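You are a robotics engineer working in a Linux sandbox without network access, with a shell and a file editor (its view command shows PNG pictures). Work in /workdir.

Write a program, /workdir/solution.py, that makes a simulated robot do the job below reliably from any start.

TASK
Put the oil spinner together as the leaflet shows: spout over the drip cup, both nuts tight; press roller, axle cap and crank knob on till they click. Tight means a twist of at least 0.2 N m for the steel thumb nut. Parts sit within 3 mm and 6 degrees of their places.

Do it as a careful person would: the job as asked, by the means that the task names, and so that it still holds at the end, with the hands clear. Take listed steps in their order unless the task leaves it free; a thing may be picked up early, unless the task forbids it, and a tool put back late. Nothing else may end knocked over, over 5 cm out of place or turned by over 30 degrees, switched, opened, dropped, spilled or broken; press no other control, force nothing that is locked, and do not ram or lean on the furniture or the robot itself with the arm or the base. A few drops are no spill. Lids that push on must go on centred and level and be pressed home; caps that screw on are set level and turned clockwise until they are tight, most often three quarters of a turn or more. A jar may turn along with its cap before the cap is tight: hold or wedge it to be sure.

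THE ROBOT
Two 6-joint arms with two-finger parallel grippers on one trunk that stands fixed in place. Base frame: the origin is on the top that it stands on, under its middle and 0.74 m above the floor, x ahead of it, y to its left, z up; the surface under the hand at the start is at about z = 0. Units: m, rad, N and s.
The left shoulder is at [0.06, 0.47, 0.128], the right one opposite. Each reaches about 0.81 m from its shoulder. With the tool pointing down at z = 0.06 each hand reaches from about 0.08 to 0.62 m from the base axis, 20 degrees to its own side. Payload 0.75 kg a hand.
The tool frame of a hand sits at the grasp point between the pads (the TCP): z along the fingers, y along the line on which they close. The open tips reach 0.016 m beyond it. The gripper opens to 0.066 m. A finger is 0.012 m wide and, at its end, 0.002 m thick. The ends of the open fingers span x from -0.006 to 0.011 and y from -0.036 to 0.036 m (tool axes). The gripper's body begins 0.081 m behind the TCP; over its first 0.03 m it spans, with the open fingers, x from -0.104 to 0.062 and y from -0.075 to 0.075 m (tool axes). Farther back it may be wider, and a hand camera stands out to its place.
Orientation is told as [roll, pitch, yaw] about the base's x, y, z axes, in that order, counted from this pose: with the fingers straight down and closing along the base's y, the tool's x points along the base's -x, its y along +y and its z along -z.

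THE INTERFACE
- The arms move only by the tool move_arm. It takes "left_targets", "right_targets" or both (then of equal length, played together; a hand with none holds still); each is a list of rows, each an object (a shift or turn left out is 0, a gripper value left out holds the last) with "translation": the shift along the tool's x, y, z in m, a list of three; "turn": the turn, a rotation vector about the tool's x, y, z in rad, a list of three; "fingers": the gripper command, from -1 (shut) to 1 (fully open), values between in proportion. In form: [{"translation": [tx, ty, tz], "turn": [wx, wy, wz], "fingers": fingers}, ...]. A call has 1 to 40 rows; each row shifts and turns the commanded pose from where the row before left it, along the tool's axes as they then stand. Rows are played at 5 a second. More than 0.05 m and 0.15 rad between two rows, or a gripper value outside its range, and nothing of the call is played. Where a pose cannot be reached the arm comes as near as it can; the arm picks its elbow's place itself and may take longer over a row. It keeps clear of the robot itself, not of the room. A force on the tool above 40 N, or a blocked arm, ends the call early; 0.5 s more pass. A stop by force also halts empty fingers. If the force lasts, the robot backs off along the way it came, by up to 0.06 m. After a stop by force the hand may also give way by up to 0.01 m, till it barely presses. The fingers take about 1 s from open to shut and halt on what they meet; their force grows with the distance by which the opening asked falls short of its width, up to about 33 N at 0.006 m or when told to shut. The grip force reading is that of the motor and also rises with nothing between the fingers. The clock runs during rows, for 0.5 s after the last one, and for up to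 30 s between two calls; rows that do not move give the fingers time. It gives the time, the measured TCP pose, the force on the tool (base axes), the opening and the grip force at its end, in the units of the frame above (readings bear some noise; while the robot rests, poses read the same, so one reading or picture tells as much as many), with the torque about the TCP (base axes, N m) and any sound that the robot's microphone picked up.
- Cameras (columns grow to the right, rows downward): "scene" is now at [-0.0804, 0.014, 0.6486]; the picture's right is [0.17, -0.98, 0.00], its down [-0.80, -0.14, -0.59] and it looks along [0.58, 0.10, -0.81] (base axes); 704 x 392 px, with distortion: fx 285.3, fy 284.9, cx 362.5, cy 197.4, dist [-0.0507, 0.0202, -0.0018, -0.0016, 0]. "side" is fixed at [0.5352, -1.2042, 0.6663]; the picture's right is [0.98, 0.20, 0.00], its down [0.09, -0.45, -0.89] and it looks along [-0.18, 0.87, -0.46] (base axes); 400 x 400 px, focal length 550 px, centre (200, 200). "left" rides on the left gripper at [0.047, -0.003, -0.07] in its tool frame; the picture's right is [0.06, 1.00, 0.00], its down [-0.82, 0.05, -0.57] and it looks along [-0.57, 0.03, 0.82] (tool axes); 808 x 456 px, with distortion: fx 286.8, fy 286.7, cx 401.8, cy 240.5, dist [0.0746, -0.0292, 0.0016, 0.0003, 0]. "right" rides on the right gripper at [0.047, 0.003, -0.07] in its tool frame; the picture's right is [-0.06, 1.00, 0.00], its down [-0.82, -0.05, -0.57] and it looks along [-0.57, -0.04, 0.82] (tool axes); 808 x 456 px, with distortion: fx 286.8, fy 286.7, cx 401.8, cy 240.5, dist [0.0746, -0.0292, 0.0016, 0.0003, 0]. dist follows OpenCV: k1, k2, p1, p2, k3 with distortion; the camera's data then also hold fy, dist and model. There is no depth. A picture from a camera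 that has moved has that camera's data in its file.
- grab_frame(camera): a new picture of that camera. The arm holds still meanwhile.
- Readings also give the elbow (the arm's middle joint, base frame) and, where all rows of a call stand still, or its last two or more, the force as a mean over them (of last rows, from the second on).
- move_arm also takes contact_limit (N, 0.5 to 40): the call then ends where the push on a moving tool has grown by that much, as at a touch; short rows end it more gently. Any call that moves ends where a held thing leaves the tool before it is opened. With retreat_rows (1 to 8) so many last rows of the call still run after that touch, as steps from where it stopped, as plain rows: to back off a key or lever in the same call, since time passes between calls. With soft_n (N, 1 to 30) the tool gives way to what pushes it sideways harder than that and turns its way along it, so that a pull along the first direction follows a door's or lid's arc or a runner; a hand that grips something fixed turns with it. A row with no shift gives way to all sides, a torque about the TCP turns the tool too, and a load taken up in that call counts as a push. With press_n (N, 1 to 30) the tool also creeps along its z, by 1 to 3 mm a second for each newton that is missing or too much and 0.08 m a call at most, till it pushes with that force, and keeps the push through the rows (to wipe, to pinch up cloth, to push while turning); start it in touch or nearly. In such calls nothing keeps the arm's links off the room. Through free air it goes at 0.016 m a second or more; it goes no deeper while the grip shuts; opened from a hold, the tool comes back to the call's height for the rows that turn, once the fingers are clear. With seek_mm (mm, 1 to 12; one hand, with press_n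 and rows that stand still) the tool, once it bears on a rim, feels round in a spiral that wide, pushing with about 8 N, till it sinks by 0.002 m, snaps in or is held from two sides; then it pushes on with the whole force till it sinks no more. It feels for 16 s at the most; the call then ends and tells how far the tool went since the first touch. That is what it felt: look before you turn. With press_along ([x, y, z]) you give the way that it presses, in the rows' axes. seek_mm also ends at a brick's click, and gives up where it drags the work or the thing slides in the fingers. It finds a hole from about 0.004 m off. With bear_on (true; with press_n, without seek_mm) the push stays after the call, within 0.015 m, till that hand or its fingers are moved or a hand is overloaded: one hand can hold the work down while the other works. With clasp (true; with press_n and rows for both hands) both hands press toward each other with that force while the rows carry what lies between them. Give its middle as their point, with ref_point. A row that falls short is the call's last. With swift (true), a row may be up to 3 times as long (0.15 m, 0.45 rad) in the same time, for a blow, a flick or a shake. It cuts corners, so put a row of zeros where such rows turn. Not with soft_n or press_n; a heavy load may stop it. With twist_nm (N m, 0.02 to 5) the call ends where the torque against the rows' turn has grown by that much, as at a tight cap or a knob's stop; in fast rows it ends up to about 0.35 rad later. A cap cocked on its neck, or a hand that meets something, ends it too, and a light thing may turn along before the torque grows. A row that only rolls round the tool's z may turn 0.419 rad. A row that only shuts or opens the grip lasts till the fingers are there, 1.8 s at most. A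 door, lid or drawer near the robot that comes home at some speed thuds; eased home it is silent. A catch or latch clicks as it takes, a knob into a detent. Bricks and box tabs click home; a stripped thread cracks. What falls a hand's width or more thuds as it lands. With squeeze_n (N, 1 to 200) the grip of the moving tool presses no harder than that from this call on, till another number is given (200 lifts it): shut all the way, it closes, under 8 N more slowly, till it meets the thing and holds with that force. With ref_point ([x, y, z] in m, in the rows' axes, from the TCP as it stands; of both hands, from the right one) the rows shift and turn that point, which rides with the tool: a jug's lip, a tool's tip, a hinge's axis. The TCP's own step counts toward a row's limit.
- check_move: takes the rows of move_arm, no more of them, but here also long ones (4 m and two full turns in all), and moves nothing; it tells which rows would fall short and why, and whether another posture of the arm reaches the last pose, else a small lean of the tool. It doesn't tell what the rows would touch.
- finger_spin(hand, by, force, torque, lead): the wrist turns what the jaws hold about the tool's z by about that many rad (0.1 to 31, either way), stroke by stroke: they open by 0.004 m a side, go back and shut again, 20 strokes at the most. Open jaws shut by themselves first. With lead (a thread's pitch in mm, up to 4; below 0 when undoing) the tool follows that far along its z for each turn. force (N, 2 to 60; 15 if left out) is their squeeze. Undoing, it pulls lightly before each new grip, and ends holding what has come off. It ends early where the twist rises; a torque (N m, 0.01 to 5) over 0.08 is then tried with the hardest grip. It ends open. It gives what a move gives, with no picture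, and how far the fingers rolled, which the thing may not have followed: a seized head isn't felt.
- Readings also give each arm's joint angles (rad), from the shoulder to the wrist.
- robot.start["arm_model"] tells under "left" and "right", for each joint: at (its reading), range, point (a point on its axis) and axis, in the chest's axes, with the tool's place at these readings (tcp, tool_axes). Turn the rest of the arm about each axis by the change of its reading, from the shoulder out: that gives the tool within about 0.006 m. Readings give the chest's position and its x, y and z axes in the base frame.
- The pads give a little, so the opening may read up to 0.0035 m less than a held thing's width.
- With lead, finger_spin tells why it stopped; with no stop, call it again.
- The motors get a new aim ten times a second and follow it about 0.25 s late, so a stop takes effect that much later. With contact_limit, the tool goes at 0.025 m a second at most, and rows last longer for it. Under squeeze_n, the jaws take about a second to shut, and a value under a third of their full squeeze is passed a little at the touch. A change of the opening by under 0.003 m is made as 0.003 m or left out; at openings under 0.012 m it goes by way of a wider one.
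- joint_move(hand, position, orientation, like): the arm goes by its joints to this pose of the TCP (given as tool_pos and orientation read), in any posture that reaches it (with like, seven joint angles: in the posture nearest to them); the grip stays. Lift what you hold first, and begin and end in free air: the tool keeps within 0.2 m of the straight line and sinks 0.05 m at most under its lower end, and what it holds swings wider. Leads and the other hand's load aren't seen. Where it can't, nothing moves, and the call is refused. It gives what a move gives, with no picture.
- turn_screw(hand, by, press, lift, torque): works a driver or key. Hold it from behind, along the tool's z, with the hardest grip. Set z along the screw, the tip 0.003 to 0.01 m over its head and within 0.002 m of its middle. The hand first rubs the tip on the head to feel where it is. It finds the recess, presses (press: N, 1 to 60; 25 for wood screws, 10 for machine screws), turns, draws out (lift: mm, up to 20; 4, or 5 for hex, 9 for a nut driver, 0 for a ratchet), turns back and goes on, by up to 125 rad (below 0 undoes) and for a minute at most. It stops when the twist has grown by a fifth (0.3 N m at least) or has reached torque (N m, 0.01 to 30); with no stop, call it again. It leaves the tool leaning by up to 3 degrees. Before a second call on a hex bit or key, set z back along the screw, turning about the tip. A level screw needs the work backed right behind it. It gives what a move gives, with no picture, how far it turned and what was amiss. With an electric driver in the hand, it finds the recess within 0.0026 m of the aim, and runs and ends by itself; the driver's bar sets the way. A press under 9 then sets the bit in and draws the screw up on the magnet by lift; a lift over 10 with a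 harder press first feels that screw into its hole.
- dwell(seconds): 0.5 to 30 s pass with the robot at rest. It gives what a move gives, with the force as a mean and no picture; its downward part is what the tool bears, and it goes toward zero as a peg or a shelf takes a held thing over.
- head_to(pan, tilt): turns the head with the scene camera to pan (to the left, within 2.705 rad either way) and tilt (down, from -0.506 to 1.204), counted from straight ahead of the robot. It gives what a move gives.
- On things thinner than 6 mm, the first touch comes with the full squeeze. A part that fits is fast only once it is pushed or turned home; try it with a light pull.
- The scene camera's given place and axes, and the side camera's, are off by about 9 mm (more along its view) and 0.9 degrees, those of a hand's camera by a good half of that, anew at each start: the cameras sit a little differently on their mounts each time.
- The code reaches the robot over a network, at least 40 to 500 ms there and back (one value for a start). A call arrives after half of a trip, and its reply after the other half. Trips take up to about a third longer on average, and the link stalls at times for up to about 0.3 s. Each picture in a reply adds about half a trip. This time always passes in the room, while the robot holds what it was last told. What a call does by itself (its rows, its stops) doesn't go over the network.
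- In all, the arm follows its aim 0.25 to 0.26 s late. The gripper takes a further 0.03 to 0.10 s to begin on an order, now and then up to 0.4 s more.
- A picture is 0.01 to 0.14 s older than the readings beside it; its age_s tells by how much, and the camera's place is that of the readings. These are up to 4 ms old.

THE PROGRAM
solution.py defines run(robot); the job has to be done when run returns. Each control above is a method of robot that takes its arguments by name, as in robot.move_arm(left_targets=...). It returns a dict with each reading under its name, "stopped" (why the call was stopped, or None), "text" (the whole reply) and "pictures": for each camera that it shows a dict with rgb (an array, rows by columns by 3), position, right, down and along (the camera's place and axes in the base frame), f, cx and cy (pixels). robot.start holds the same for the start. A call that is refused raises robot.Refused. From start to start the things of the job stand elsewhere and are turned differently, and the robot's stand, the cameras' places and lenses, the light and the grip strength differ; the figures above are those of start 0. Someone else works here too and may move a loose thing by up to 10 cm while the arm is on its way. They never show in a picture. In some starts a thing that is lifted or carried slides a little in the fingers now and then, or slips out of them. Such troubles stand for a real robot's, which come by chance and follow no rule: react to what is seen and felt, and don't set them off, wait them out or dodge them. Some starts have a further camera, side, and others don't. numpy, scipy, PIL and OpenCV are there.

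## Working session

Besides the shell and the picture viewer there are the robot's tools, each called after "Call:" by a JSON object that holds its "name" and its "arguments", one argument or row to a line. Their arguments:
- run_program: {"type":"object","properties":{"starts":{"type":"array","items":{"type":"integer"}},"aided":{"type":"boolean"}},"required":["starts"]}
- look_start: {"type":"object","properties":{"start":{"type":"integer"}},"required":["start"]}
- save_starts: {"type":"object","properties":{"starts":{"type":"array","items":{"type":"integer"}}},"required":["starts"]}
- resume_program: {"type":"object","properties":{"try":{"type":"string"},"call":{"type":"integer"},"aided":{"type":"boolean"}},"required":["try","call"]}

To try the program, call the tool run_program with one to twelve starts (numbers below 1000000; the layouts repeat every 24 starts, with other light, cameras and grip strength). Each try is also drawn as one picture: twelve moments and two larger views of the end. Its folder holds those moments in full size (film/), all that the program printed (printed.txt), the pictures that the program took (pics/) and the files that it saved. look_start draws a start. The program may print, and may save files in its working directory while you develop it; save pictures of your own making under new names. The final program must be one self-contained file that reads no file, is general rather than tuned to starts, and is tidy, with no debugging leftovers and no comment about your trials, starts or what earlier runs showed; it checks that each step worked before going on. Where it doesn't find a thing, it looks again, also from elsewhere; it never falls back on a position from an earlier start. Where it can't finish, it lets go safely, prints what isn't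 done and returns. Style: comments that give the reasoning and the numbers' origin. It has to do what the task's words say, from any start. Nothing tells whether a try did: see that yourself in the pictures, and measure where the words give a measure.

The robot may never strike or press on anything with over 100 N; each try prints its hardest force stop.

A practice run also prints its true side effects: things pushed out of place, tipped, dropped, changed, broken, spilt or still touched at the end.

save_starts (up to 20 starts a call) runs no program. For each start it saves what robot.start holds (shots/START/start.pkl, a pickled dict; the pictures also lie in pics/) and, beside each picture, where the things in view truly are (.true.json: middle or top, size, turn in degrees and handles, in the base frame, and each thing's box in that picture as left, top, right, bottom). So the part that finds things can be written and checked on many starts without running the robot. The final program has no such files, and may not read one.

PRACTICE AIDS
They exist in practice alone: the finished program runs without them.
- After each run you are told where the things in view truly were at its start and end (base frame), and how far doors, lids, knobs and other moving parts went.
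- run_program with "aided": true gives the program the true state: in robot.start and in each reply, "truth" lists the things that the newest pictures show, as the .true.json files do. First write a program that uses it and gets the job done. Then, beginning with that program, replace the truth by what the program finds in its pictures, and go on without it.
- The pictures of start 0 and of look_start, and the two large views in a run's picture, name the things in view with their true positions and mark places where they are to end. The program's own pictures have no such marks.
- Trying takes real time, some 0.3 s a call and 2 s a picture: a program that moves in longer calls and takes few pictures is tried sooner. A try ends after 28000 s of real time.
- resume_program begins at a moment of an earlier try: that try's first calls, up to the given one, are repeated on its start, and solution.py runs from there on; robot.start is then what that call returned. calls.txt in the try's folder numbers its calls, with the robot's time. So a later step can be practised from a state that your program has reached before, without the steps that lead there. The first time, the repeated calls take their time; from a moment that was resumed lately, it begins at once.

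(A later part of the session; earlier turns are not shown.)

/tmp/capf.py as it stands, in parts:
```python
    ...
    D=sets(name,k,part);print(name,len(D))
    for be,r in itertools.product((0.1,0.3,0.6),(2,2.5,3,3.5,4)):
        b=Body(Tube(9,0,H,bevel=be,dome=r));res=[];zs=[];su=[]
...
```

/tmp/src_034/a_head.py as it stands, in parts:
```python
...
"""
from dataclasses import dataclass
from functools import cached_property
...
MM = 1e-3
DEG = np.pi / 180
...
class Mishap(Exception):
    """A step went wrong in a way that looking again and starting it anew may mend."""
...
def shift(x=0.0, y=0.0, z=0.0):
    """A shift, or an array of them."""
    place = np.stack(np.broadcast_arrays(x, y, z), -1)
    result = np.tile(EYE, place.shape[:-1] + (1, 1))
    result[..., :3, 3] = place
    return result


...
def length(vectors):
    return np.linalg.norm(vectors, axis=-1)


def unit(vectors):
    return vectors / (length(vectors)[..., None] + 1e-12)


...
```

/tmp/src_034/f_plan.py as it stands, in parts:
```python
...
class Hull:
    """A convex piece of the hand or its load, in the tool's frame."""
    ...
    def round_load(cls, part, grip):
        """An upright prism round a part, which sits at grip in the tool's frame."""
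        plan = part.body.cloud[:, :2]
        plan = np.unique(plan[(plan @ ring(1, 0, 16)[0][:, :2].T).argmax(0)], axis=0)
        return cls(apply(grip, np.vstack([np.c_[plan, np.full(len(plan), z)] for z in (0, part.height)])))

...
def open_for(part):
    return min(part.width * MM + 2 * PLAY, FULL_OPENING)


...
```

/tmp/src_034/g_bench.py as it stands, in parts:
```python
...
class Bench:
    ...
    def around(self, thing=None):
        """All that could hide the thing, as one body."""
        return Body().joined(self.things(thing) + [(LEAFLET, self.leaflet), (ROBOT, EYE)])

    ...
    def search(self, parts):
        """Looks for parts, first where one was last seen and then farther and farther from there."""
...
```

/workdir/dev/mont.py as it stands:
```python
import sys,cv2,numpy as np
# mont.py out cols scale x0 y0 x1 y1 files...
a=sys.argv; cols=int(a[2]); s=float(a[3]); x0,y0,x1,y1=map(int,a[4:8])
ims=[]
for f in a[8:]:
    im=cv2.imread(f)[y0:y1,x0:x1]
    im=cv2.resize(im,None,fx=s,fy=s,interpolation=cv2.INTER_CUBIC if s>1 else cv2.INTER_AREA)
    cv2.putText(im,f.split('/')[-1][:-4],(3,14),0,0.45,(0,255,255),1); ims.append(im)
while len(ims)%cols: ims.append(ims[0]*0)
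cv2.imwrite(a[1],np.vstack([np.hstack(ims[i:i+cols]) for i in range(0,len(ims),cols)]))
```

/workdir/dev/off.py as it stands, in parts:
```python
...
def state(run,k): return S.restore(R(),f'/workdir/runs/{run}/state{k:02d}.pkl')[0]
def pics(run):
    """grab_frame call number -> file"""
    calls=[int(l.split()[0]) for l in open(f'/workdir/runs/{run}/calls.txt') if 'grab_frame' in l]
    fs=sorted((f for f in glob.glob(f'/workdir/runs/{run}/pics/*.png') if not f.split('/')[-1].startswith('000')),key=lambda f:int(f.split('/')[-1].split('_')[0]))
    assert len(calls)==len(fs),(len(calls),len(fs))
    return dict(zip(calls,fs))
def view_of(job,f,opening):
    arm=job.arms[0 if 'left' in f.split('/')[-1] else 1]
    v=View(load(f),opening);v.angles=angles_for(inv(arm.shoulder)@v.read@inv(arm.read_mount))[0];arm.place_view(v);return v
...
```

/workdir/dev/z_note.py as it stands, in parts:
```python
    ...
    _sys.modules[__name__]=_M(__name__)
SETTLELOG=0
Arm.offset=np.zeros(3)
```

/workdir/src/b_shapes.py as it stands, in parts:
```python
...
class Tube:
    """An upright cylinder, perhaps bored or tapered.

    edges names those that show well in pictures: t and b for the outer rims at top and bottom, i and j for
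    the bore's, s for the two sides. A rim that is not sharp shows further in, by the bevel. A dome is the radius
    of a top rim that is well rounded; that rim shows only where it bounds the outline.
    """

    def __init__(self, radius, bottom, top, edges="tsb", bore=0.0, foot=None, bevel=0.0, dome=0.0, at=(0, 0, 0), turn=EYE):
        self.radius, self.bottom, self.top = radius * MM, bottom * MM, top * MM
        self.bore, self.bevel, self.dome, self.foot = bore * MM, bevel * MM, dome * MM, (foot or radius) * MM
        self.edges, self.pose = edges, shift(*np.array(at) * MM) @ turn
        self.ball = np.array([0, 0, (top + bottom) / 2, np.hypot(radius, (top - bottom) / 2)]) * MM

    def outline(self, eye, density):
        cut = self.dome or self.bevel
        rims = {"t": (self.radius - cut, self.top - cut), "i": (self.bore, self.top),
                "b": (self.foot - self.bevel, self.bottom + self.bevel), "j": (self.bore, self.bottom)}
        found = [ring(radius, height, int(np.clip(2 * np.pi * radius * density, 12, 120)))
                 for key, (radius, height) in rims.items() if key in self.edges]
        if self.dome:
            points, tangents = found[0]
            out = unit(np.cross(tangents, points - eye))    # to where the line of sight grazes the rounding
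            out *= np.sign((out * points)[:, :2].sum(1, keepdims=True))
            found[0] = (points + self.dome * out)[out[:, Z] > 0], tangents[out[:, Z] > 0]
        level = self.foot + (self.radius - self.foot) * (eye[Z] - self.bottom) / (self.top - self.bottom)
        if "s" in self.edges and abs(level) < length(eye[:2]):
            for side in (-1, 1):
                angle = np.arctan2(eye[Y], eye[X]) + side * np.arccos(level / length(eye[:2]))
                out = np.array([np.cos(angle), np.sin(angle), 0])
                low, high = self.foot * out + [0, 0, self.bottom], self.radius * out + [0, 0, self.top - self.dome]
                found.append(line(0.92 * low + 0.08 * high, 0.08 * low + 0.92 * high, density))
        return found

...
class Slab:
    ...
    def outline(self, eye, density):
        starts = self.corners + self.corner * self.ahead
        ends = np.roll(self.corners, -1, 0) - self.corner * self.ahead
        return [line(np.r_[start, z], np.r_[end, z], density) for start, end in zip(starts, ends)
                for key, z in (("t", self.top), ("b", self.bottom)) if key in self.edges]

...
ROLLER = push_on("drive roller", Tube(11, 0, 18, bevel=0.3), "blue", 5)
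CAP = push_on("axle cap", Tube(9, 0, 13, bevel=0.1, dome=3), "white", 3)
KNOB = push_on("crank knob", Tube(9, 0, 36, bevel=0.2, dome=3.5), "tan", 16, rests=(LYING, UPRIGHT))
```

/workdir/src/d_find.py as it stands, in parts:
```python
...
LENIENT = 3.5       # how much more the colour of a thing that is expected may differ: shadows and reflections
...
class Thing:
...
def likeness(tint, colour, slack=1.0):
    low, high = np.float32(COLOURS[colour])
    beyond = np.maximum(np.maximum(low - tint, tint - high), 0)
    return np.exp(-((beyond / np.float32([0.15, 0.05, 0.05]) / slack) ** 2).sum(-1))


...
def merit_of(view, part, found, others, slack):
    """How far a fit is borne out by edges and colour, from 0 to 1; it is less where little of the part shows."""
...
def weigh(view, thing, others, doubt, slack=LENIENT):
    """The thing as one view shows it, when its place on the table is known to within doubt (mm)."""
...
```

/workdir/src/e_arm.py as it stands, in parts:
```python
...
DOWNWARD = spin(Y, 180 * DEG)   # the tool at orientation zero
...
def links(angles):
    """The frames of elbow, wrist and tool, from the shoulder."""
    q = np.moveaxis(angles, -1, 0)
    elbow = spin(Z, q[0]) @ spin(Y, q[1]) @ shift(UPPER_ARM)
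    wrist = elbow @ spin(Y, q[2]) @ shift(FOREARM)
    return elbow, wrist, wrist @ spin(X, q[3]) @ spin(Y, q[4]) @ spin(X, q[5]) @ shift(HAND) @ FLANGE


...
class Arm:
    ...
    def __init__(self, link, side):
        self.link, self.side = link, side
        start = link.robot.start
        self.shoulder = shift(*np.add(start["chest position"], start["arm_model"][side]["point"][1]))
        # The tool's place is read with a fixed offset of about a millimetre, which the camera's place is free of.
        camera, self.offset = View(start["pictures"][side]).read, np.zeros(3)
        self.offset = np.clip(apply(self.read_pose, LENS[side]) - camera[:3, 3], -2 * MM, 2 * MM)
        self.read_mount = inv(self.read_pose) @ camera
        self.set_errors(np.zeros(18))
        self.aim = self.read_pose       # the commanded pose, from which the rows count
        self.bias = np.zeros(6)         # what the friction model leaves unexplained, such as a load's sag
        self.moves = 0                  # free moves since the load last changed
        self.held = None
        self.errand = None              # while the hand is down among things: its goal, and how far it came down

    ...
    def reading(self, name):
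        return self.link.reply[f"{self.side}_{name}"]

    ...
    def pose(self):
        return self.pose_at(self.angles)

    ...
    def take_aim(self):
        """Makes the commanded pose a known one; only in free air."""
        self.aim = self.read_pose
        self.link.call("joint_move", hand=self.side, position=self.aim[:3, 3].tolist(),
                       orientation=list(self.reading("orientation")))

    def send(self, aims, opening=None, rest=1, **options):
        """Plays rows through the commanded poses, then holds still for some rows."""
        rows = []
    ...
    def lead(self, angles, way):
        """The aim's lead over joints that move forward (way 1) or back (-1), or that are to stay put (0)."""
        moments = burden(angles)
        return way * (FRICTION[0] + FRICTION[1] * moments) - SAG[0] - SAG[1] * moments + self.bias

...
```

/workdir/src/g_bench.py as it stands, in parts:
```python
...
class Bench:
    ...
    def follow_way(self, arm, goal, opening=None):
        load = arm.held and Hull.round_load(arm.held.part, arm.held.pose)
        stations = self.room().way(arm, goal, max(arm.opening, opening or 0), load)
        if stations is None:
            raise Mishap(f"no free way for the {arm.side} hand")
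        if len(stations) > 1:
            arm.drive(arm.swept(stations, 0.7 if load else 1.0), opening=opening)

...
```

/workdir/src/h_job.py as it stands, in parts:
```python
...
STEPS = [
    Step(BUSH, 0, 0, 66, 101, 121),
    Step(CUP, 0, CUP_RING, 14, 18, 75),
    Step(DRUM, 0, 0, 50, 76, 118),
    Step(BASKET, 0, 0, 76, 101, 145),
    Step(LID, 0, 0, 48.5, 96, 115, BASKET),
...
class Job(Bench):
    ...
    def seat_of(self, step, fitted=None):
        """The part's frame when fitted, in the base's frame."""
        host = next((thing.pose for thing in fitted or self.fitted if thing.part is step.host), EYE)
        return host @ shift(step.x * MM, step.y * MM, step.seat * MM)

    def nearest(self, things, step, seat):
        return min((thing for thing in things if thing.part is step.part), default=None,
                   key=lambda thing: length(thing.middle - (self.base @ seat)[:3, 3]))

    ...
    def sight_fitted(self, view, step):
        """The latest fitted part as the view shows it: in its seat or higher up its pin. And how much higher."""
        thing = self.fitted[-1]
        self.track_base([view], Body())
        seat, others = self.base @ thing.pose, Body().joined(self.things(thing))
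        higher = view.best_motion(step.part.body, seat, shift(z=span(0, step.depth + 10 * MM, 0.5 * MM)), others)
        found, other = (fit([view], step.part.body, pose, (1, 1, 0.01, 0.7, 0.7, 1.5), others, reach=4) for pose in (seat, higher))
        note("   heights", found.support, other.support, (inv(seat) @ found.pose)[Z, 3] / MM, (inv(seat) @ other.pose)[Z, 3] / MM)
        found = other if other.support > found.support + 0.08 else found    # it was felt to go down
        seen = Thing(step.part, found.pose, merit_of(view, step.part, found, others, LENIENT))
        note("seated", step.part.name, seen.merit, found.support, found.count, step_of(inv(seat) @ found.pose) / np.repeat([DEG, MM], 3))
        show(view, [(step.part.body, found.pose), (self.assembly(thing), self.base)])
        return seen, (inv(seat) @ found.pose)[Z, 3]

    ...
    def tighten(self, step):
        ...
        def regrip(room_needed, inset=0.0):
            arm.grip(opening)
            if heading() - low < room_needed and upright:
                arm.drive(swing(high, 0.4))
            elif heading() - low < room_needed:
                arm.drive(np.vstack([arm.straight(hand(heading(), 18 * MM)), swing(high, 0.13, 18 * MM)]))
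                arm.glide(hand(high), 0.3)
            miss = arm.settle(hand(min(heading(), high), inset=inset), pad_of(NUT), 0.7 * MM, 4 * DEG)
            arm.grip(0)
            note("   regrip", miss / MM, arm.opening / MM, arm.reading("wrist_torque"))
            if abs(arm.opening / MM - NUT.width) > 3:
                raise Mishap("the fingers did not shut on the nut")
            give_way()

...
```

Call:
{"name": "resume_program", "arguments": {
  "try": "031_start9",
  "call": 677,
  "aided": true
}}

```text
start 9: the program ran to its end; ended at 1368 s after 86 calls; force stops 0; side effects: none; picture: runs/035_start9/film.png
truly, at the start (base frame, m): spinner base middle [0.403, 0.069, 0.084], turned -82.0 degrees; drip cup middle [0.111, -0.074, 0.014], turned -22.0 degrees; bearing bush middle [0.246, -0.04, 0.005], turned 30.0 degrees; spinner drum middle [0.572, 0.307, 0.04], turned 89.0 degrees; spinner basket middle [0.177, 0.208, 0.048], turned -46.0 degrees; spinner lid middle [0.309, 0.477, 0.011], turned -80.0 degrees; spacer sleeve middle [0.424, -0.157, 0.02], turned -120.0 degrees; spacer sleeve middle [0.239, -0.113, 0.02], turned 152.0 degrees; bridge bar middle [0.204, -0.333, 0.021], turned 177.0 degrees; hand wheel middle [0.409, -0.232, 0.013], turned 79.0 degrees; steel thumb nut middle [0.307, -0.273, 0.007], turned -70.0 degrees; steel thumb nut middle [0.519, -0.277, 0.007], turned 82.0 degrees; drive roller middle [0.372, -0.348, 0.009], turned 93.0 degrees; axle cap middle [0.169, -0.2, 0.007], turned 10.0 degrees; crank knob middle [0.48, 0.436, 0.009], turned -170.0 degrees; oil spinner leaflet middle [0.634, -0.01, 0.133], turned -90.0 degrees
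truly, at the end (base frame, m): spinner base middle [0.404, 0.066, 0.084], turned -84.0 degrees; drip cup middle [0.336, 0.058, 0.028], turned 45.0 degrees; bearing bush middle [0.444, 0.07, 0.071], turned 51.0 degrees; spinner drum middle [0.431, 0.068, 0.09], turned -84.0 degrees; spinner basket middle [0.444, 0.07, 0.124], turned -40.0 degrees; spinner lid middle [0.444, 0.07, 0.135], turned -119.0 degrees; spacer sleeve middle [0.432, 0.181, 0.128], turned 157.0 degrees; spacer sleeve middle [0.457, -0.042, 0.128], turned 128.0 degrees; bridge bar middle [0.444, 0.069, 0.168], turned -84.0 degrees; hand wheel middle [0.449, 0.017, 0.17], turned -83.0 degrees; steel thumb nut middle [0.456, -0.041, 0.165], turned -12.0 degrees; steel thumb nut middle [0.432, 0.181, 0.165], turned -36.0 degrees; drive roller middle [0.444, 0.07, 0.168], turned 129.0 degrees; axle cap middle [0.449, 0.018, 0.187], turned -136.0 degrees; crank knob middle [0.48, 0.436, 0.009], turned -170.0 degrees
Trouble: the hand does not get to the axle cap.
Trouble: the hand does not get to the axle cap.
Trouble: the fingers did not shut on the axle cap.
Trouble: the axle cap is no longer where it was.
```

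```bash
cd /workdir && grep -v "\[v0" runs/035_start9/log.txt | sed 's/  */ /g; s/\[ /[/g' | cut -c1-190 | grep -v "hole\| T \|slip" | head -64
```

```text
==== step 12 call 678 time 1219.80 cpu 1.34
chain axle cap 3.96 [('left', np.int64(9))]
move axle cap left True 37.00
measure axle cap 0.65 [0.14 -0.27 0.04]
measure axle cap 0.27 [0.01 -1.19 0.04]
 settle 0 [-1.06 0.59 -0.27 -7.28 2.47 4.52] [-82.07 -25.75 41.35 8.79 38.77 -10.33] [-0.09 0.01 1.24 -1.31 -0.23 1.25] [2.0, -8.1, 9.3]
 settle 1 [-0.76 0.51 -0.53 -5.12 2.51 4.72] [-82.31 -25.97 41.94 9.22 38.18 -11.18] [-0.13 -0.24 1.49 -1.52 -0.48 1.36] [3.6, -25.9, -4.4]
 settle 2 [-0.23 0.54 -0.25 -4.74 2.43 2.37] [-82.27 -26.55 42.83 9. 37.31 -10.85] [-0.19 -0.49 1.74 -1.67 -0.69 1.39] [3.1, -26.6, -4.6]
 settle 3 [-0.24 0.54 -0.25 -4.14 2.63 2.28] [-82.34 -26.53 42.76 9.05 37.37 -10.94] [-0.23 -0.74 1.99 -1.85 -0.91 1.44] [1.5, -4.4, -6.7]
 settle 4 [-0.12 0.56 -0.13 -2.24 3.06 0.77] [-82.51 -26.68 42.81 9.13 37.37 -11.04] [-0.22 -0.99 2.24 -2.03 -1.12 1.52] [2.3, -13.3, -6.6]
 settle 5 [0.28 0.09 -0.01 -1.53 3.66 -1.98] [-82.4 -26.99 42.98 8.24 37.12 -10.48] [-0.24 -1.16 2.49 -2. -1.28 1.46] [1.4, -20.0, -5.2]
 settle 6 [-0.09 -0.1 -0.24 -1.69 4.87 -9.85] [-82.41 -26.95 41.17 7.97 39.29 -10.38] [-0.27 -1.16 2.49 -2. -1.53 1.38] [-1.8, 15.9, -0.7]
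MISHAP the hand does not get to the axle cap 
spot 0.65 0.65
chain axle cap 4.76 [('left', np.int64(10))]
move axle cap left True 45.00
measure axle cap 0.28 [-1. -1.74 0.1 ]
 settle 0 [0.31 0.64 -1.11 -6.52 0.43 -2.14] [-74.86 -27.91 48.4 -36.23 33.8 55.21] [-0.12 -0.94 2.61 -2.25 -0.92 1.93] [-1.3, 5.2, 3.2]
 settle 1 [-0. 0.64 -1.25 -4.6 1.06 -2.99] [-75.12 -27.88 48.01 -35.24 34.08 53.93] [-0.16 -0.94 2.61 -2.25 -0.81 1.93] [-2.0, 11.2, -1.5]
 settle 2 [-0.12 0.18 -0.41 -4.93 1.65 0.54] [-74.8 -27.02 47.04 -36.35 35.1 55.29] [-0.22 -1.07 2.61 -2.49 -0.84 2.18] [-5.9, 18.4, 2.9]
 settle 3 [-0.16 0.27 -0.6 -3.92 3.32 -3.03] [-75.01 -27.06 46.36 -35.32 35.44 53.97] [-0.24 -1.07 2.61 -2.49 -0.79 2.18] [-2.3, 11.5, -1.3]
 settle 4 [-0.29 0.15 0.66 -3.27 2.99 -1.39] [-74.76 -26.56 45.67 -36.19 36.59 55.58] [-0.24 -1.14 2.61 -2.74 -0.7 2.43] [-6.8, 19.2, 2.2]
 settle 5 [0.49 0.41 -0.19 -3.17 2.85 -3.71] [-74.98 -27.45 47.3 -36.72 34.73 55.84] [-0.27 -1.19 2.86 -2.87 -0.71 2.52] [7.7, -21.8, -5.2]
 settle 6 [-0.1 0.46 -0.34 -3.42 2.92 -6.24] [-75.04 -27.45 46.48 -35.14 35.66 54.04] [-0.29 -1.19 2.86 -3.09 -0.69 2.77] [-2.4, 10.5, -2.2]
MISHAP the hand does not get to the axle cap 
spot 0.65 0.65
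chain axle cap 5.21 [('right', np.int64(9))]
move axle cap right True 37.00
measure axle cap 0.22 [-8.54 4.86 0. ]
measure axle cap 0.28 [-7.72 2.37 -0. ]
 settle 0 [0.38 0.24 -0.81 -6.51 0.26 0.38] [48.93 -65.61 113.86 34.54 65.1 -136.95] [0.42 0.91 -0.26 -0.76 0.66 0.99] [1.3, -1.0, 4.4]
 settle 1 [-0.29 0.26 -0.5 0.06 -2.6 -1.35] [49.86 -66.41 114.75 35.72 64.31 -136.89] [0.31 0.92 -0.14 -0.74 0.64 0.99] [8.0, 7.6, -4.2]
 settle 2 [0.07 0.33 -1.09 -0.41 -0.97 -2.33] [49.86 -66.49 114.51 35.01 64.86 -136.69] [0.29 0.92 -0.14 -0.71 0.58 1.01] [-4.1, -5.9, -1.4]
 settle 3 [0.22 -0.25 -1.61 0.69 -0.55 0.72] [49.87 -65.65 114.35 35.12 65.05 -137.33] [0.24 0.85 -0.14 -0.69 0.55 1.08] [-6.9, -6.4, 1.5]
gripped axle cap 0.00 21.20
MISHAP the fingers did not shut on the axle cap 
spot 0.65 0.65
chain axle cap 5.09 [('left', np.int64(10))]
move axle cap left True 45.00
measure axle cap 0.12 [5.39 5.49 0. ]
MISHAP the axle cap is no longer where it was 
spot 0.65 0.65
found axle cap 0.87 [0.17 -0.2 0.01] 0.00
orient axle cap [0.] -1.00
chain axle cap 5.27 [('right', np.int64(9))]
move axle cap right True 37.00
measure axle cap 0.28 [-8.86 -4.35 -0. ]
measure axle cap 0.52 [9.88 3.58 -0.06]
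 settle 0 [0.31 0.73 -0.3 9.79 2.52 -0.39] [54.69 -59.7 103.72 21.25 76.6 -149.79] [0.3 0.91 -0.17 -0.53 0.82 0.92] [1.3, 1.3, 4.0]
 settle 1 [0.2 0.06 -0.26 -0.02 -1.21 -0.58] [53.53 -58.21 101.44 21.08 78.06 -150.54] [0.23 0.87 -0.05 -0.53 0.73 0.85] [-3.4, -4.1, 1.8]
gripped axle cap 16.70 26.40
grip axle cap 0.77 60 [0. -0. -0.01 0.59 -0. -0.01] free 0.77 [0.25 -0.43 -0.19 0.05 0.04 0. ]
base 0.00 0 [0. 0. 0. 0.] 0.00
 drift 0.64 500 [-0.62 -0.73 -0.06]
 off [-0.63 -0.24 -0.08 0.55 -1.84 24.31]
spot 0.64 0.64
base 0.00 0 [0. 0. 0. 0.] 0.00
 drift 0.62 537 [-0.99 -0.87 -0.07]
 off [-0.39 0.16 -0.11 0.87 -1.18 16.27]
 settle 0 [-0.35 -0.11 0.19 0.46 -0.35 -4.76] [51.65 -48.47 44.15 0.84 56.84 -0.03] [0.11 1.18 -0.14 -0.49 0.66 0.6 ] [14.0, 17.7, 5.6]
 settle 1 [0.43 -0.33 0.26 -0.34 1.26 1.29] [51.59 -48.12 44.41 0.53 56.98 -0.04] [0.11 1.19 -0.14 -0.44 0.66 0.52] [-2.6, -4.4, 0.7]
 settle 2 [0.18 -0.18 0.28 0.09 -0.23 -0.82] [51.72 -48.09 44.08 0.46 56.99 0.15] [0.1 1.19 -0.14 -0.44 0.59 0.52] [-7.2, -10.2, -6.6]
settled 0.25 4.32
in -1.22 [-0.42 0.64 -0.27 -0.11 -0.03 6.78] [13.0, 17.3, 6.8]
```

```bash
cd /workdir && cat > /tmp/b.py <<'E'
exec(open('/workdir/dev/off.py').read())
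for run in ('031_start9','031_start5','031_start7'):
    print(run)
    for k in (0,1,3,5,7,8,9,10,11,12,13,14):
        j=state(run,k);print(k,*[(a.bias/DEG).round(1) for a in j.arms])
E
python /tmp/b.py; grep -c "" runs/031_start9/log.txt;  grep ">>" runs/031_start9/log.txt | cut -c1-220 | head -20
```

```text
031_start9
0 [ 0.  -0.   0.2 -0.  -0.2  0. ] [ 0.   0.2 -0.1  0.1  0.1 -0. ]
1 [-0.  -0.   0.3  0.  -0.3  0.1] [ 0.   0.2 -0.1  0.1  0.1 -0. ]
3 [-0.1  0.   0.1  0.   0.1 -0.3] [ 0.   0.2 -0.1  0.1  0.1 -0. ]
5 [-0.1 -0.  -0.2  0.2  0.1 -0.4] [ 0.   0.2 -0.1  0.1  0.1 -0. ]
7 [-0.2 -0.2  0.3  0.1 -0.1 -0.2] [-0.  -0.1  0.1  0.   0.   0. ]
8 [-0.1 -0.3  0.4 -0.   0.1 -0.1] [-0.1  0.   0.2  0.  -0.1  0.1]
9 [ 0.  -0.1  0.5 -0.  -0.1  0.4] [-0.2  0.1  0.1  0.  -0.2 -0.2]
10 [ 0.1  0.4  0.   0.2 -0.1  0.9] [ 0.2  1.1 -0.1 -0.9  0.4  0.6]
11 [ 0.1  0.4  0.   0.2 -0.1  0.9] [-0.1  1.8 -0.9 -0.2  1.3 -0.1]
12 [ 0.3  0.7  0.6 -0.8  0.5  1.6] [ 0.3  1.1 -0.3 -0.6  0.7  0.7]
13 [ 0.3 -0.1  2.1 -1.4 -0.8  1.5] [ 1.   0.9 -0.7 -1.2  0.8  1.5]
14 [ 0.2  0.9  0.  -0.4 -0.3  1.2] [ 0.2  1.6 -0.7 -1.4  0.4  1.4]
031_start5
0 [-0.   0.  -0.   0.   0.2  0.1] [-0.   0.1  0.2 -0.  -0.2 -0.1]
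1 [ 0.   0.  -0.1  0.   0.2  0.1] [-0.1  0.1  0.4 -0.1 -0.2  0.2]
3 [-0.   0.  -0.3 -0.   0.3  0.1] [ 0.1  0.2 -0.1 -0.1  0.   0.1]
5 [-0.3  0.  -0.3  0.   0.1 -0.2] [ 0.2  0.1 -0.  -0.1  0.   0.1]
7 [-0.3 -0.1 -0.2 -0.   0.2 -0.3] [ 0.2  0.3 -0.5 -0.2  0.2  0.3]
8 [-0.4 -0.3 -0.1  0.1  0.2 -0.1] [ 0.1  0.2  0.1 -0.1 -0.1  0.1]
9 [-0.3  0.5 -0.1  0.1  0.2  0.4] [-0.2  0.1  0.3 -0.  -0.3 -0.2]
10 [-0.5  0.7 -0.2  0.3  0.   0.2] [ 0.1  0.9  0.1 -0.6 -0.5  0.2]
11 [-0.5  0.7 -0.2  0.3  0.   0.2] [-0.   0.9  0.9 -0.3 -0.7  0.3]
12 [-0.3  0.7  0.2  0.4 -0.   0.6] [ 0.4  0.7  0.7 -0.7 -0.4  0.7]
13 [-0.7  0.9 -0.2  0.7 -0.   0.2] [ 0.1  1.3  0.1 -0.2 -0.1  0.5]
14 [-0.7  1.2 -1.7  0.6  1.  -0.8] [ 0.6  0.9  0.2 -0.8  0.1  1.1]
031_start7
0 [ 0.   0.   0.  -0.1  0.1  0. ] [ 0.   0.1 -0.1  0.1  0.1  0.1]
1 [-0.1  0.2 -0.3  0.   0.2 -0.2] [ 0.   0.1 -0.1  0.1  0.1  0.1]
3 [ 0.   0.1 -0.  -0.1  0.2  0. ] [ 0.   0.2  0.  -0.  -0.   0.2]
5 [ 0.   0.1  0.1  0.  -0.  -0. ] [ 0.   0.2  0.  -0.  -0.   0.2]
7 [ 0.   0.1  0.1  0.1 -0.1  0. ] [ 0.1 -0.   0.   0.1  0.1  0.2]
8 [-0.1  0.1  0.1  0.1 -0.1 -0. ] [-0.  -0.3  0.4  0.1 -0.2  0. ]
9 [-0.1  0.1  0.1  0.1 -0.1 -0. ] [-0.1  0.2  0.2  0.1  0.   0.2]
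10 [-0.1  0.7  0.  -0.1  0.1  0.8] [-0.1  0.4  0.5 -0.4  0.7  1.2]
11 [-0.3  0.9 -0.2  0.2  0.1  0.5] [-0.6  0.5  0.6  0.  -0.2  0.6]
12 [-0.3  0.9 -0.2  0.2  0.1  0.5] [-0.5  0.6  0.6 -0.1 -0.   0.9]
13 [-0.3  0.9 -0.2  0.2  0.1  0.5] [-0.8  1.  -0.   0.2  0.4  0.4]
14 [ 0.3  0.8 -0.3 -0.3  1.4  1. ] [-0.4  0.7  0.  -0.2  0.4  0.8]
782
   >> 344 move_arm stopped in row 4 (left hand): the torque grew by the amount asked
   >> 519 move_arm stopped in row 7 (right hand): the torque grew by the amount asked
   >> 560 move_arm stopped in row 3 (right hand): the held thing left the tool
   >> 569 move_arm stopped in row 5 (right hand): the torque grew by the amount asked
   >> 673 move_arm heard: snap
   >> 753 move_arm heard: snap
   >> 817 move_arm heard: snap
```

```bash
cd /workdir && grep -A1 "^measure" runs/035_start9/log.txt | grep -v "^--" | paste - - | cut -c1-100; python dev/mont.py /tmp/o.png 4 1.0 400 0 800 400 $(ls runs/035_start9/v0*.jpg | sed -n '1,8p')
```

```text
measure axle cap 0.65 [ 0.14 -0.27  0.04]	      [v0680_000]
measure axle cap 0.27 [ 0.01 -1.19  0.04]	      [v0682_001]
measure axle cap 0.28 [-1.   -1.74  0.1 ]	      [v0697_002]
measure axle cap 0.22 [-8.54  4.86  0.  ]	      [v0710_003]
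measure axle cap 0.28 [-7.72  2.37 -0.  ]	      [v0712_004]
measure axle cap 0.12 [5.39 5.49 0.  ]	      [v0723_005]
measure axle cap 0.28 [-8.86 -4.35 -0.  ]	      [v0732_006]
measure axle cap 0.52 [ 9.88  3.58 -0.06]	      [v0734_007]
```

View /tmp/o.png

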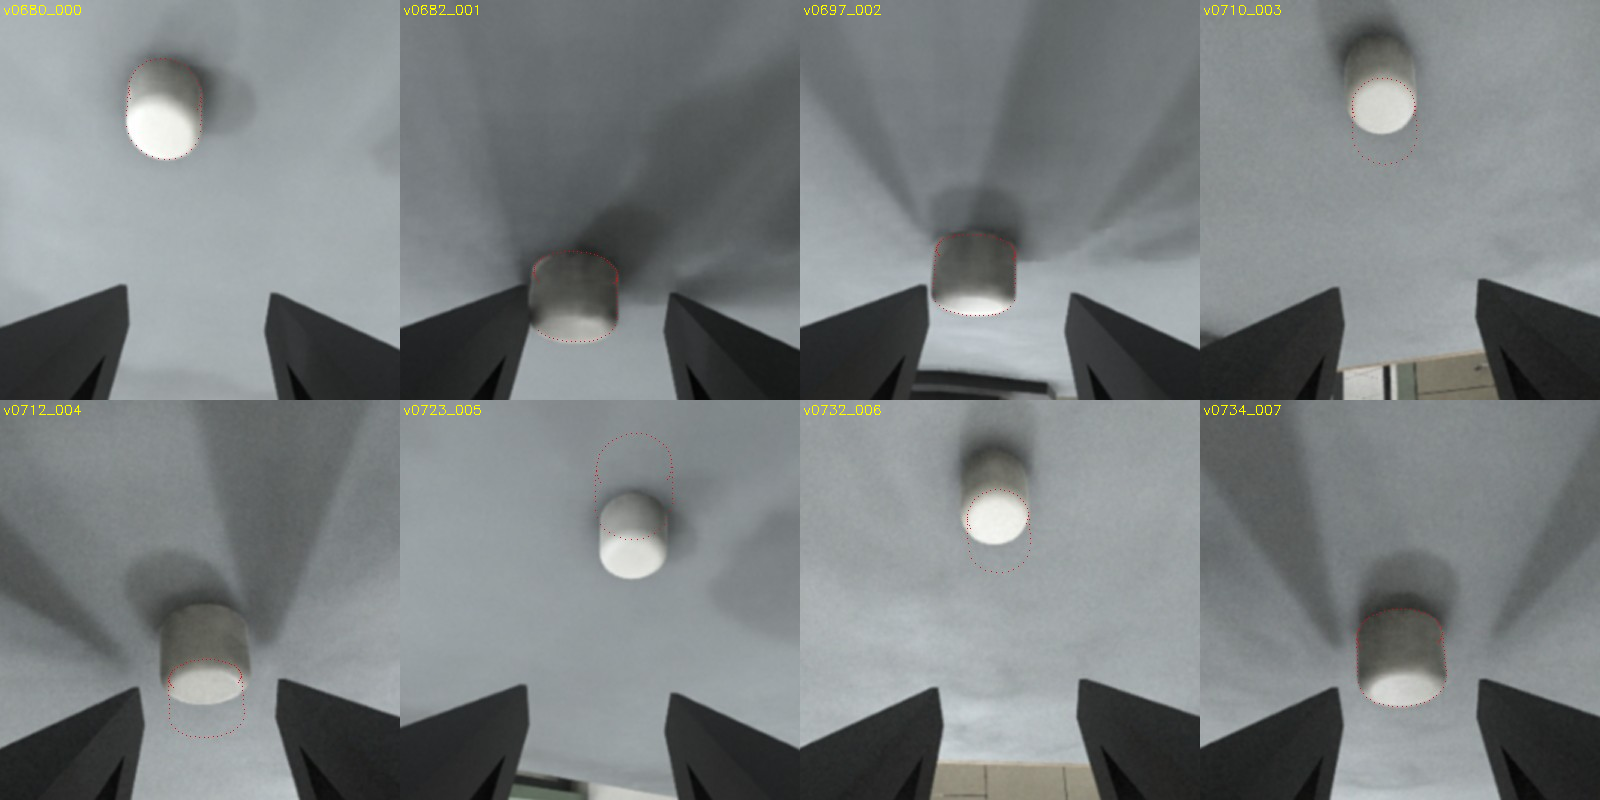

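```bash
cd /workdir && cat > dev/measset.py <<'E'
exec(open('/workdir/dev/off.py').read())
def measset(runs,steps=range(14)):
    for run in runs:
        P=pics(run) if not run.startswith('035') else None
        for blk in open(f'/workdir/runs/{run}/log.txt').read().split('==== step ')[1:]:
            k=int(blk.split()[0])
            if k not in steps: continue
            L=blk.split('\n');job=state(run,k);step=STEPS[k];thing=job.nearest(job.loose,step,job.seat_of(step)) if k<14 else None
            if thing is None: continue
            for i,l in enumerate(L):
                if l.startswith(('gripped','MISHAP')): break
                if l.startswith('measure'):
                    call=int(re.search(r'v(\d+)',L[i+1]).group(1))
                    yield run,k,call,job,thing,view_of(job,P[call],open_for(step.part)),l
RUNS=[d.split('/')[-1] for d in sorted(glob.glob('/workdir/runs/028_*')+glob.glob('/workdir/runs/031_*'))]
E
cat > /tmp/m.py <<'E'
exec(open('/workdir/dev/measset.py').read())
import collections
R_=collections.defaultdict(list)
for run,k,call,job,thing,v,l in measset(RUNS,[int(a) for a in sys.argv[1].split(',')]):
    if not thing.oriented:
        if thing.part is not KNOB: continue
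    o=job.around(thing);s=weigh(v,thing,o,8);away=Thing(thing.part,shift(0.05,0.02)@thing.pose);a=weigh(v,away,o,8)
    R_[thing.part.name].append((s.merit,length(s.middle-thing.middle)/MM,a.merit))
    if length(s.middle-thing.middle)>2.5*MM or s.merit<0.35: print(run,k,call,'%.2f'%s.merit,(s.middle-thing.middle)/MM,l[:60])
for n,r in R_.items():
    r=np.array(r);print(n,len(r),'merit',np.percentile(r[:,0],[0,10,50]),'shift',np.percentile(r[:,1],[50,90]),'away',np.percentile(r[:,2],[50,90,100]))
E
python /tmp/m.py 0,5,8,11,12,13
python - <<'E'
import sys;sys.path.insert(0,'/tmp');from ed import sub
sub('src/b_shapes.py','''            out *= np.sign((out * points)[:, :2].sum(1, keepdims=True))
            found[0] = (points + self.dome * out)[out[:, Z] > 0], tangents[out[:, Z] > 0]
''','''            out *= np.sign((out * points)[:, :2].sum(1, keepdims=True))
            shading = unit(unit(points * (1, 1, 0)) + (0, 0, 1.5))
            found[0] = points + self.dome * np.where(out[:, Z:] > 0, out, shading), tangents
''')
sub('src/b_shapes.py','''that rim shows only where it bounds the outline.''','''where it does not bound the outline, it shows as a change of shading.''')
sub('src/d_find.py','''    beyond = np.maximum(np.maximum(low - tint, tint - high), 0)
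''','''    beyond = np.maximum(np.maximum((low - tint) / np.float32([slack, 1, 1]), tint - high), 0)    # shadows darken
''')
E
dev/mk.sh 14; echo; python /tmp/m.py 0,5,8,11,12,13
```

```text
028_start1 0 71 0.86 [ 0.79 -2.63  0.03] measure bearing bush 0.86 [ 0.79 -2.63  0.03]
028_start1 0 73 0.77 [ 0.71 -2.45  0.04] measure bearing bush 0.78 [-0.09  0.17  0.04]
028_start1 8 287 0.60 [ 0.83  2.49 -0.08] measure thumb nut 0.60 [ 0.83  2.49 -0.08]
028_start2 13 736 0.29 [ 0.09 -1.73  0.17] measure crank knob 0.33 [ 0.63 -1.23  0.22]
028_start3 13 549 0.62 [-1.3  -2.27  0.02] measure crank knob 0.76 [ 0.25 -2.17  0.01]
028_start4 13 641 0.51 [-1.08 -5.1  -0.12] measure crank knob 0.69 [-0.04 -4.22 -0.08]
031_start10 5 179 0.81 [-0.27 -2.49 -0.  ] measure spacer sleeve 0.81 [-0.27 -2.49 -0.  ]
031_start10 5 181 0.62 [-0.54 -2.8   0.11] measure spacer sleeve 0.66 [-0.19 -1.11  0.2 ]
031_start10 8 289 0.42 [ 0.24  2.74 -0.08] measure thumb nut 0.52 [ 0.44  0.32 -0.08]
031_start11 0 91 0.32 [-1.48  1.81  0.07] measure bearing bush 0.31 [-0.67  0.36  0.07]
031_start25 0 71 0.87 [ 0.92 -3.33  0.04] measure bearing bush 0.87 [ 0.92 -3.33  0.04]
031_start25 0 73 0.76 [ 0.87 -3.43  0.06] measure bearing bush 0.75 [-0.06 -0.1   0.05]
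031_start25 13 542 0.91 [ 0.88 -2.93  0.  ] measure crank knob 0.71 [ 0.73 -0.75 -0.01]
031_start25 13 544 0.66 [-0.35 -8.94 -0.04] measure crank knob 0.63 [-1.31 -6.01 -0.08]
031_start7 0 72 0.35 [ 0.39 -0.94  0.07] measure bearing bush 0.35 [-0.06  0.19  0.07]
031_start7 13 572 0.70 [0.06 3.76 0.  ] measure crank knob 0.76 [ 1.19  2.43 -0.01]
031_start7 13 574 0.72 [-1.43  3.6  -0.05] measure crank knob 0.72 [-2.32  0.83 -0.  ]
031_start7 13 576 0.42 [-1.6   3.92 -0.15] measure crank knob 0.53 [-0.07  0.23 -0.06]
031_start9 12 681 0.24 [ 0.34 -1.37  0.07] measure axle cap 0.31 [ 0.18 -0.01  0.  ]
031_start9 13 763 0.55 [ 2.61 -0.43 -0.09] measure crank knob 0.65 [ 1.18 -0.08 -0.03]
bearing bush 24 merit [0.32 0.41 0.63] shift [1.44 2.69] away [0.   0.07 0.11]
spacer sleeve 24 merit [0.57 0.58 0.69] shift [0.7  2.36] away [0.   0.08 0.13]
thumb nut 24 merit [0.4  0.44 0.6 ] shift [1.29 2.32] away [0.   0.12 0.2 ]
drive roller 20 merit [0.5  0.55 0.8 ] shift [0.65 2.07] away [0.   0.05 0.06]
axle cap 18 merit [0.24 0.47 0.72] shift [1.26 1.73] away [0.   0.07 0.12]
crank knob 30 merit [0.29 0.46 0.7 ] shift [1.88 3.91] away [0.   0.04 0.07]

028_start1 0 71 0.89 [ 0.79 -2.63  0.03] measure bearing bush 0.86 [ 0.79 -2.63  0.03]
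028_start1 0 73 0.82 [ 0.71 -2.45  0.04] measure bearing bush 0.78 [-0.09  0.17  0.04]
028_start1 8 287 0.60 [ 0.83  2.49 -0.08] measure thumb nut 0.60 [ 0.83  2.49 -0.08]
028_start2 13 736 0.31 [ 0.09 -1.73  0.17] measure crank knob 0.33 [ 0.63 -1.23  0.22]
028_start3 13 549 0.64 [-1.28 -2.35  0.03] measure crank knob 0.76 [ 0.25 -2.17  0.01]
028_start4 13 641 0.60 [-0.85 -5.1  -0.15] measure crank knob 0.69 [-0.04 -4.22 -0.08]
031_start10 5 179 0.81 [-0.27 -2.49 -0.  ] measure spacer sleeve 0.81 [-0.27 -2.49 -0.  ]
031_start10 5 181 0.62 [-0.54 -2.8   0.11] measure spacer sleeve 0.66 [-0.19 -1.11  0.2 ]
031_start10 8 289 0.42 [ 0.24  2.74 -0.08] measure thumb nut 0.52 [ 0.44  0.32 -0.08]
031_start25 0 71 0.89 [ 0.92 -3.33  0.04] measure bearing bush 0.87 [ 0.92 -3.33  0.04]
031_start25 0 73 0.81 [ 0.87 -3.43  0.06] measure bearing bush 0.75 [-0.06 -0.1   0.05]
031_start25 13 542 0.82 [ 0.91 -2.94  0.01] measure crank knob 0.71 [ 0.73 -0.75 -0.01]
031_start25 13 544 0.65 [-0.33 -8.94 -0.03] measure crank knob 0.63 [-1.31 -6.01 -0.08]
031_start7 13 572 0.66 [0.05 3.77 0.  ] measure crank knob 0.76 [ 1.19  2.43 -0.01]
031_start7 13 574 0.67 [-1.44  3.62 -0.05] measure crank knob 0.72 [-2.32  0.83 -0.  ]
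031_start7 13 576 0.44 [-1.61  3.94 -0.14] measure crank knob 0.53 [-0.07  0.23 -0.06]
031_start9 12 681 0.35 [ 0.62 -1.41  0.06] measure axle cap 0.31 [ 0.18 -0.01  0.  ]
031_start9 13 763 0.56 [ 2.61 -0.43 -0.09] measure crank knob 0.65 [ 1.18 -0.08 -0.03]
bearing bush 24 merit [0.48 0.58 0.71] shift [1.44 2.69] away [0.   0.09 0.15]
spacer sleeve 24 merit [0.57 0.58 0.69] shift [0.7  2.36] away [0.   0.08 0.13]
thumb nut 24 merit [0.41 0.44 0.6 ] shift [1.29 2.32] away [0.   0.13 0.2 ]
drive roller 20 merit [0.5  0.64 0.83] shift [0.65 2.07] away [0.   0.05 0.06]
axle cap 18 merit [0.35 0.45 0.66] shift [1.27 1.73] away [0.   0.05 0.12]
crank knob 30 merit [0.31 0.49 0.67] shift [1.88 3.93] away [0.   0.04 0.06]
```

```bash
cd /workdir && sed -i 's/itertools.product((0.1,0.3,0.6),(2,2.5,3,3.5,4))/itertools.product((0.1,0.2),(2.5,3,3.5))/' /tmp/capf.py && python /tmp/capf.py; ls runs/035_start9/pics | head -5;  cat > /tmp/m2.py <<'E'
exec(open('/workdir/dev/off.py').read())
job=state('031_start9',12);thing=job.nearest(job.loose,STEPS[12],job.seat_of(STEPS[12]))
for f in sorted(glob.glob('/workdir/runs/035_start9/pics/*_right.png')+glob.glob('/workdir/runs/035_start9/pics/*_left.png')):
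    v=view_of(job,f,open_for(CAP))
    if length(v.pose[:3,3]-thing.middle)<0.2:
        s=weigh(v,thing,job.around(thing),8);print(f[-14:],'%.2f'%s.merit,(s.middle-thing.middle)/MM)
E
python /tmp/m2.py
```

```text
axle cap 9
0.1 2.5 rms 0.384 support 0.67 z -0.32 +- 0.51
0.1 3 rms 0.408 support 0.69 z 0.32 +- 0.50
0.1 3.5 rms 0.411 support 0.71 z 0.96 +- 0.48
0.2 2.5 rms 0.380 support 0.67 z 0.03 +- 0.51
0.2 3 rms 0.393 support 0.67 z 0.66 +- 0.50
0.2 3.5 rms 0.420 support 0.69 z 1.31 +- 0.49
crank knob 16
0.1 2.5 rms 0.464 support 0.73 z -1.10 +- 1.03
0.1 3 rms 0.451 support 0.75 z -0.96 +- 0.98
0.1 3.5 rms 0.437 support 0.76 z -0.80 +- 0.96
0.2 2.5 rms 0.472 support 0.72 z -0.81 +- 1.02
0.2 3 rms 0.464 support 0.73 z -0.65 +- 0.97
0.2 3.5 rms 0.454 support 0.75 z -0.48 +- 0.93
734_left.json
734_left.png
738_left.json
738_left.png
740_left.json
s/738_left.png 0.66 [ 0.13 -0.26  0.04]
s/740_left.png 0.39 [ 0.14 -1.44  0.03]
s/753_left.png 0.50 [-0.25 -0.07  0.01]
s/755_left.png 0.37 [-0.92 -3.65  0.09]
/768_right.png 0.57 [ 0.95 -0.81 -0.01]
/770_right.png 0.64 [ 0.9  -0.83 -0.  ]
s/781_left.png 0.53 [ 0.61 -0.77  0.02]
/790_right.png 0.58 [ 1.39 -0.51 -0.01]
/792_right.png 0.68 [ 1.29 -0.44 -0.05]
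/795_right.png 0.54 [ 1.94 -0.67 -0.07]
```

```bash
cd /workdir && python - <<'E'
import sys;sys.path.insert(0,'/tmp');from ed import sub
sub('src/b_shapes.py','Tube(9, 0, 13, bevel=0.1, dome=3)','Tube(9, 0, 13, bevel=0.1, dome=2.8)')
sub('src/e_arm.py','''        """Makes the commanded pose a known one; only in free air."""
        self.aim = self.read_pose
        self.link.call("joint_move", hand=self.side, position=self.aim[:3, 3].tolist(),
                       orientation=list(self.reading("orientation")))
''','''        """Makes the commanded pose a known one; only in free air."""
        self.bias, self.moves = np.zeros(6), 0
        aim = self.shoulder @ links(self.angles + self.lead(self.angles, 0))[2]
        self.link.call("joint_move", hand=self.side, position=aim[:3, 3].tolist(), like=list(self.reading("joint angles")),
                       orientation=Rotation.from_matrix((aim @ DOWNWARD.T)[:3, :3]).as_euler("xyz").tolist())
        self.aim, self.adrift = aim, False
''')
sub('src/e_arm.py','''        self.bias = np.zeros(6)         #''','''        self.adrift = True              # whether that is only a guess, as at first and after a stop
        self.bias = np.zeros(6)         #''')
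sub('src/e_arm.py','''                self.aim = self.read_pose
                break''','''                self.aim, self.adrift = self.read_pose, True
                break''')
sub('src/g_bench.py','''        load = arm.held and Hull.round_load(arm.held.part, arm.held.pose)
''','''        if arm.adrift:
            with suppress(Mishap):    # it is refused near the robot itself; the guess will do to get away
                arm.take_aim()
        load = arm.held and Hull.round_load(arm.held.part, arm.held.pose)
''')
sub('src/a_head.py','from dataclasses','from contextlib import suppress\nfrom dataclasses')
sub('src/h_job.py','''                raise Mishap("the fingers did not shut on the nut")''','''                nut.merit /= 2    # it now takes a clearer picture to believe that it is there
                raise Mishap("the fingers did not shut on the nut")''')
sub('src/h_job.py','''        seen = Thing(step.part, found.pose, merit_of(view, step.part, found, others, LENIENT))''','''        seen = Thing(step.part, found.pose, thing.merit * merit_of(view, step.part, found, others, LENIENT))''')
E
sed -i 's/SETTLELOG=0/SETTLELOG=4/; /^Arm.offset/d' dev/z_note.py; dev/mk.sh 14
```

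```text
(no output)
```

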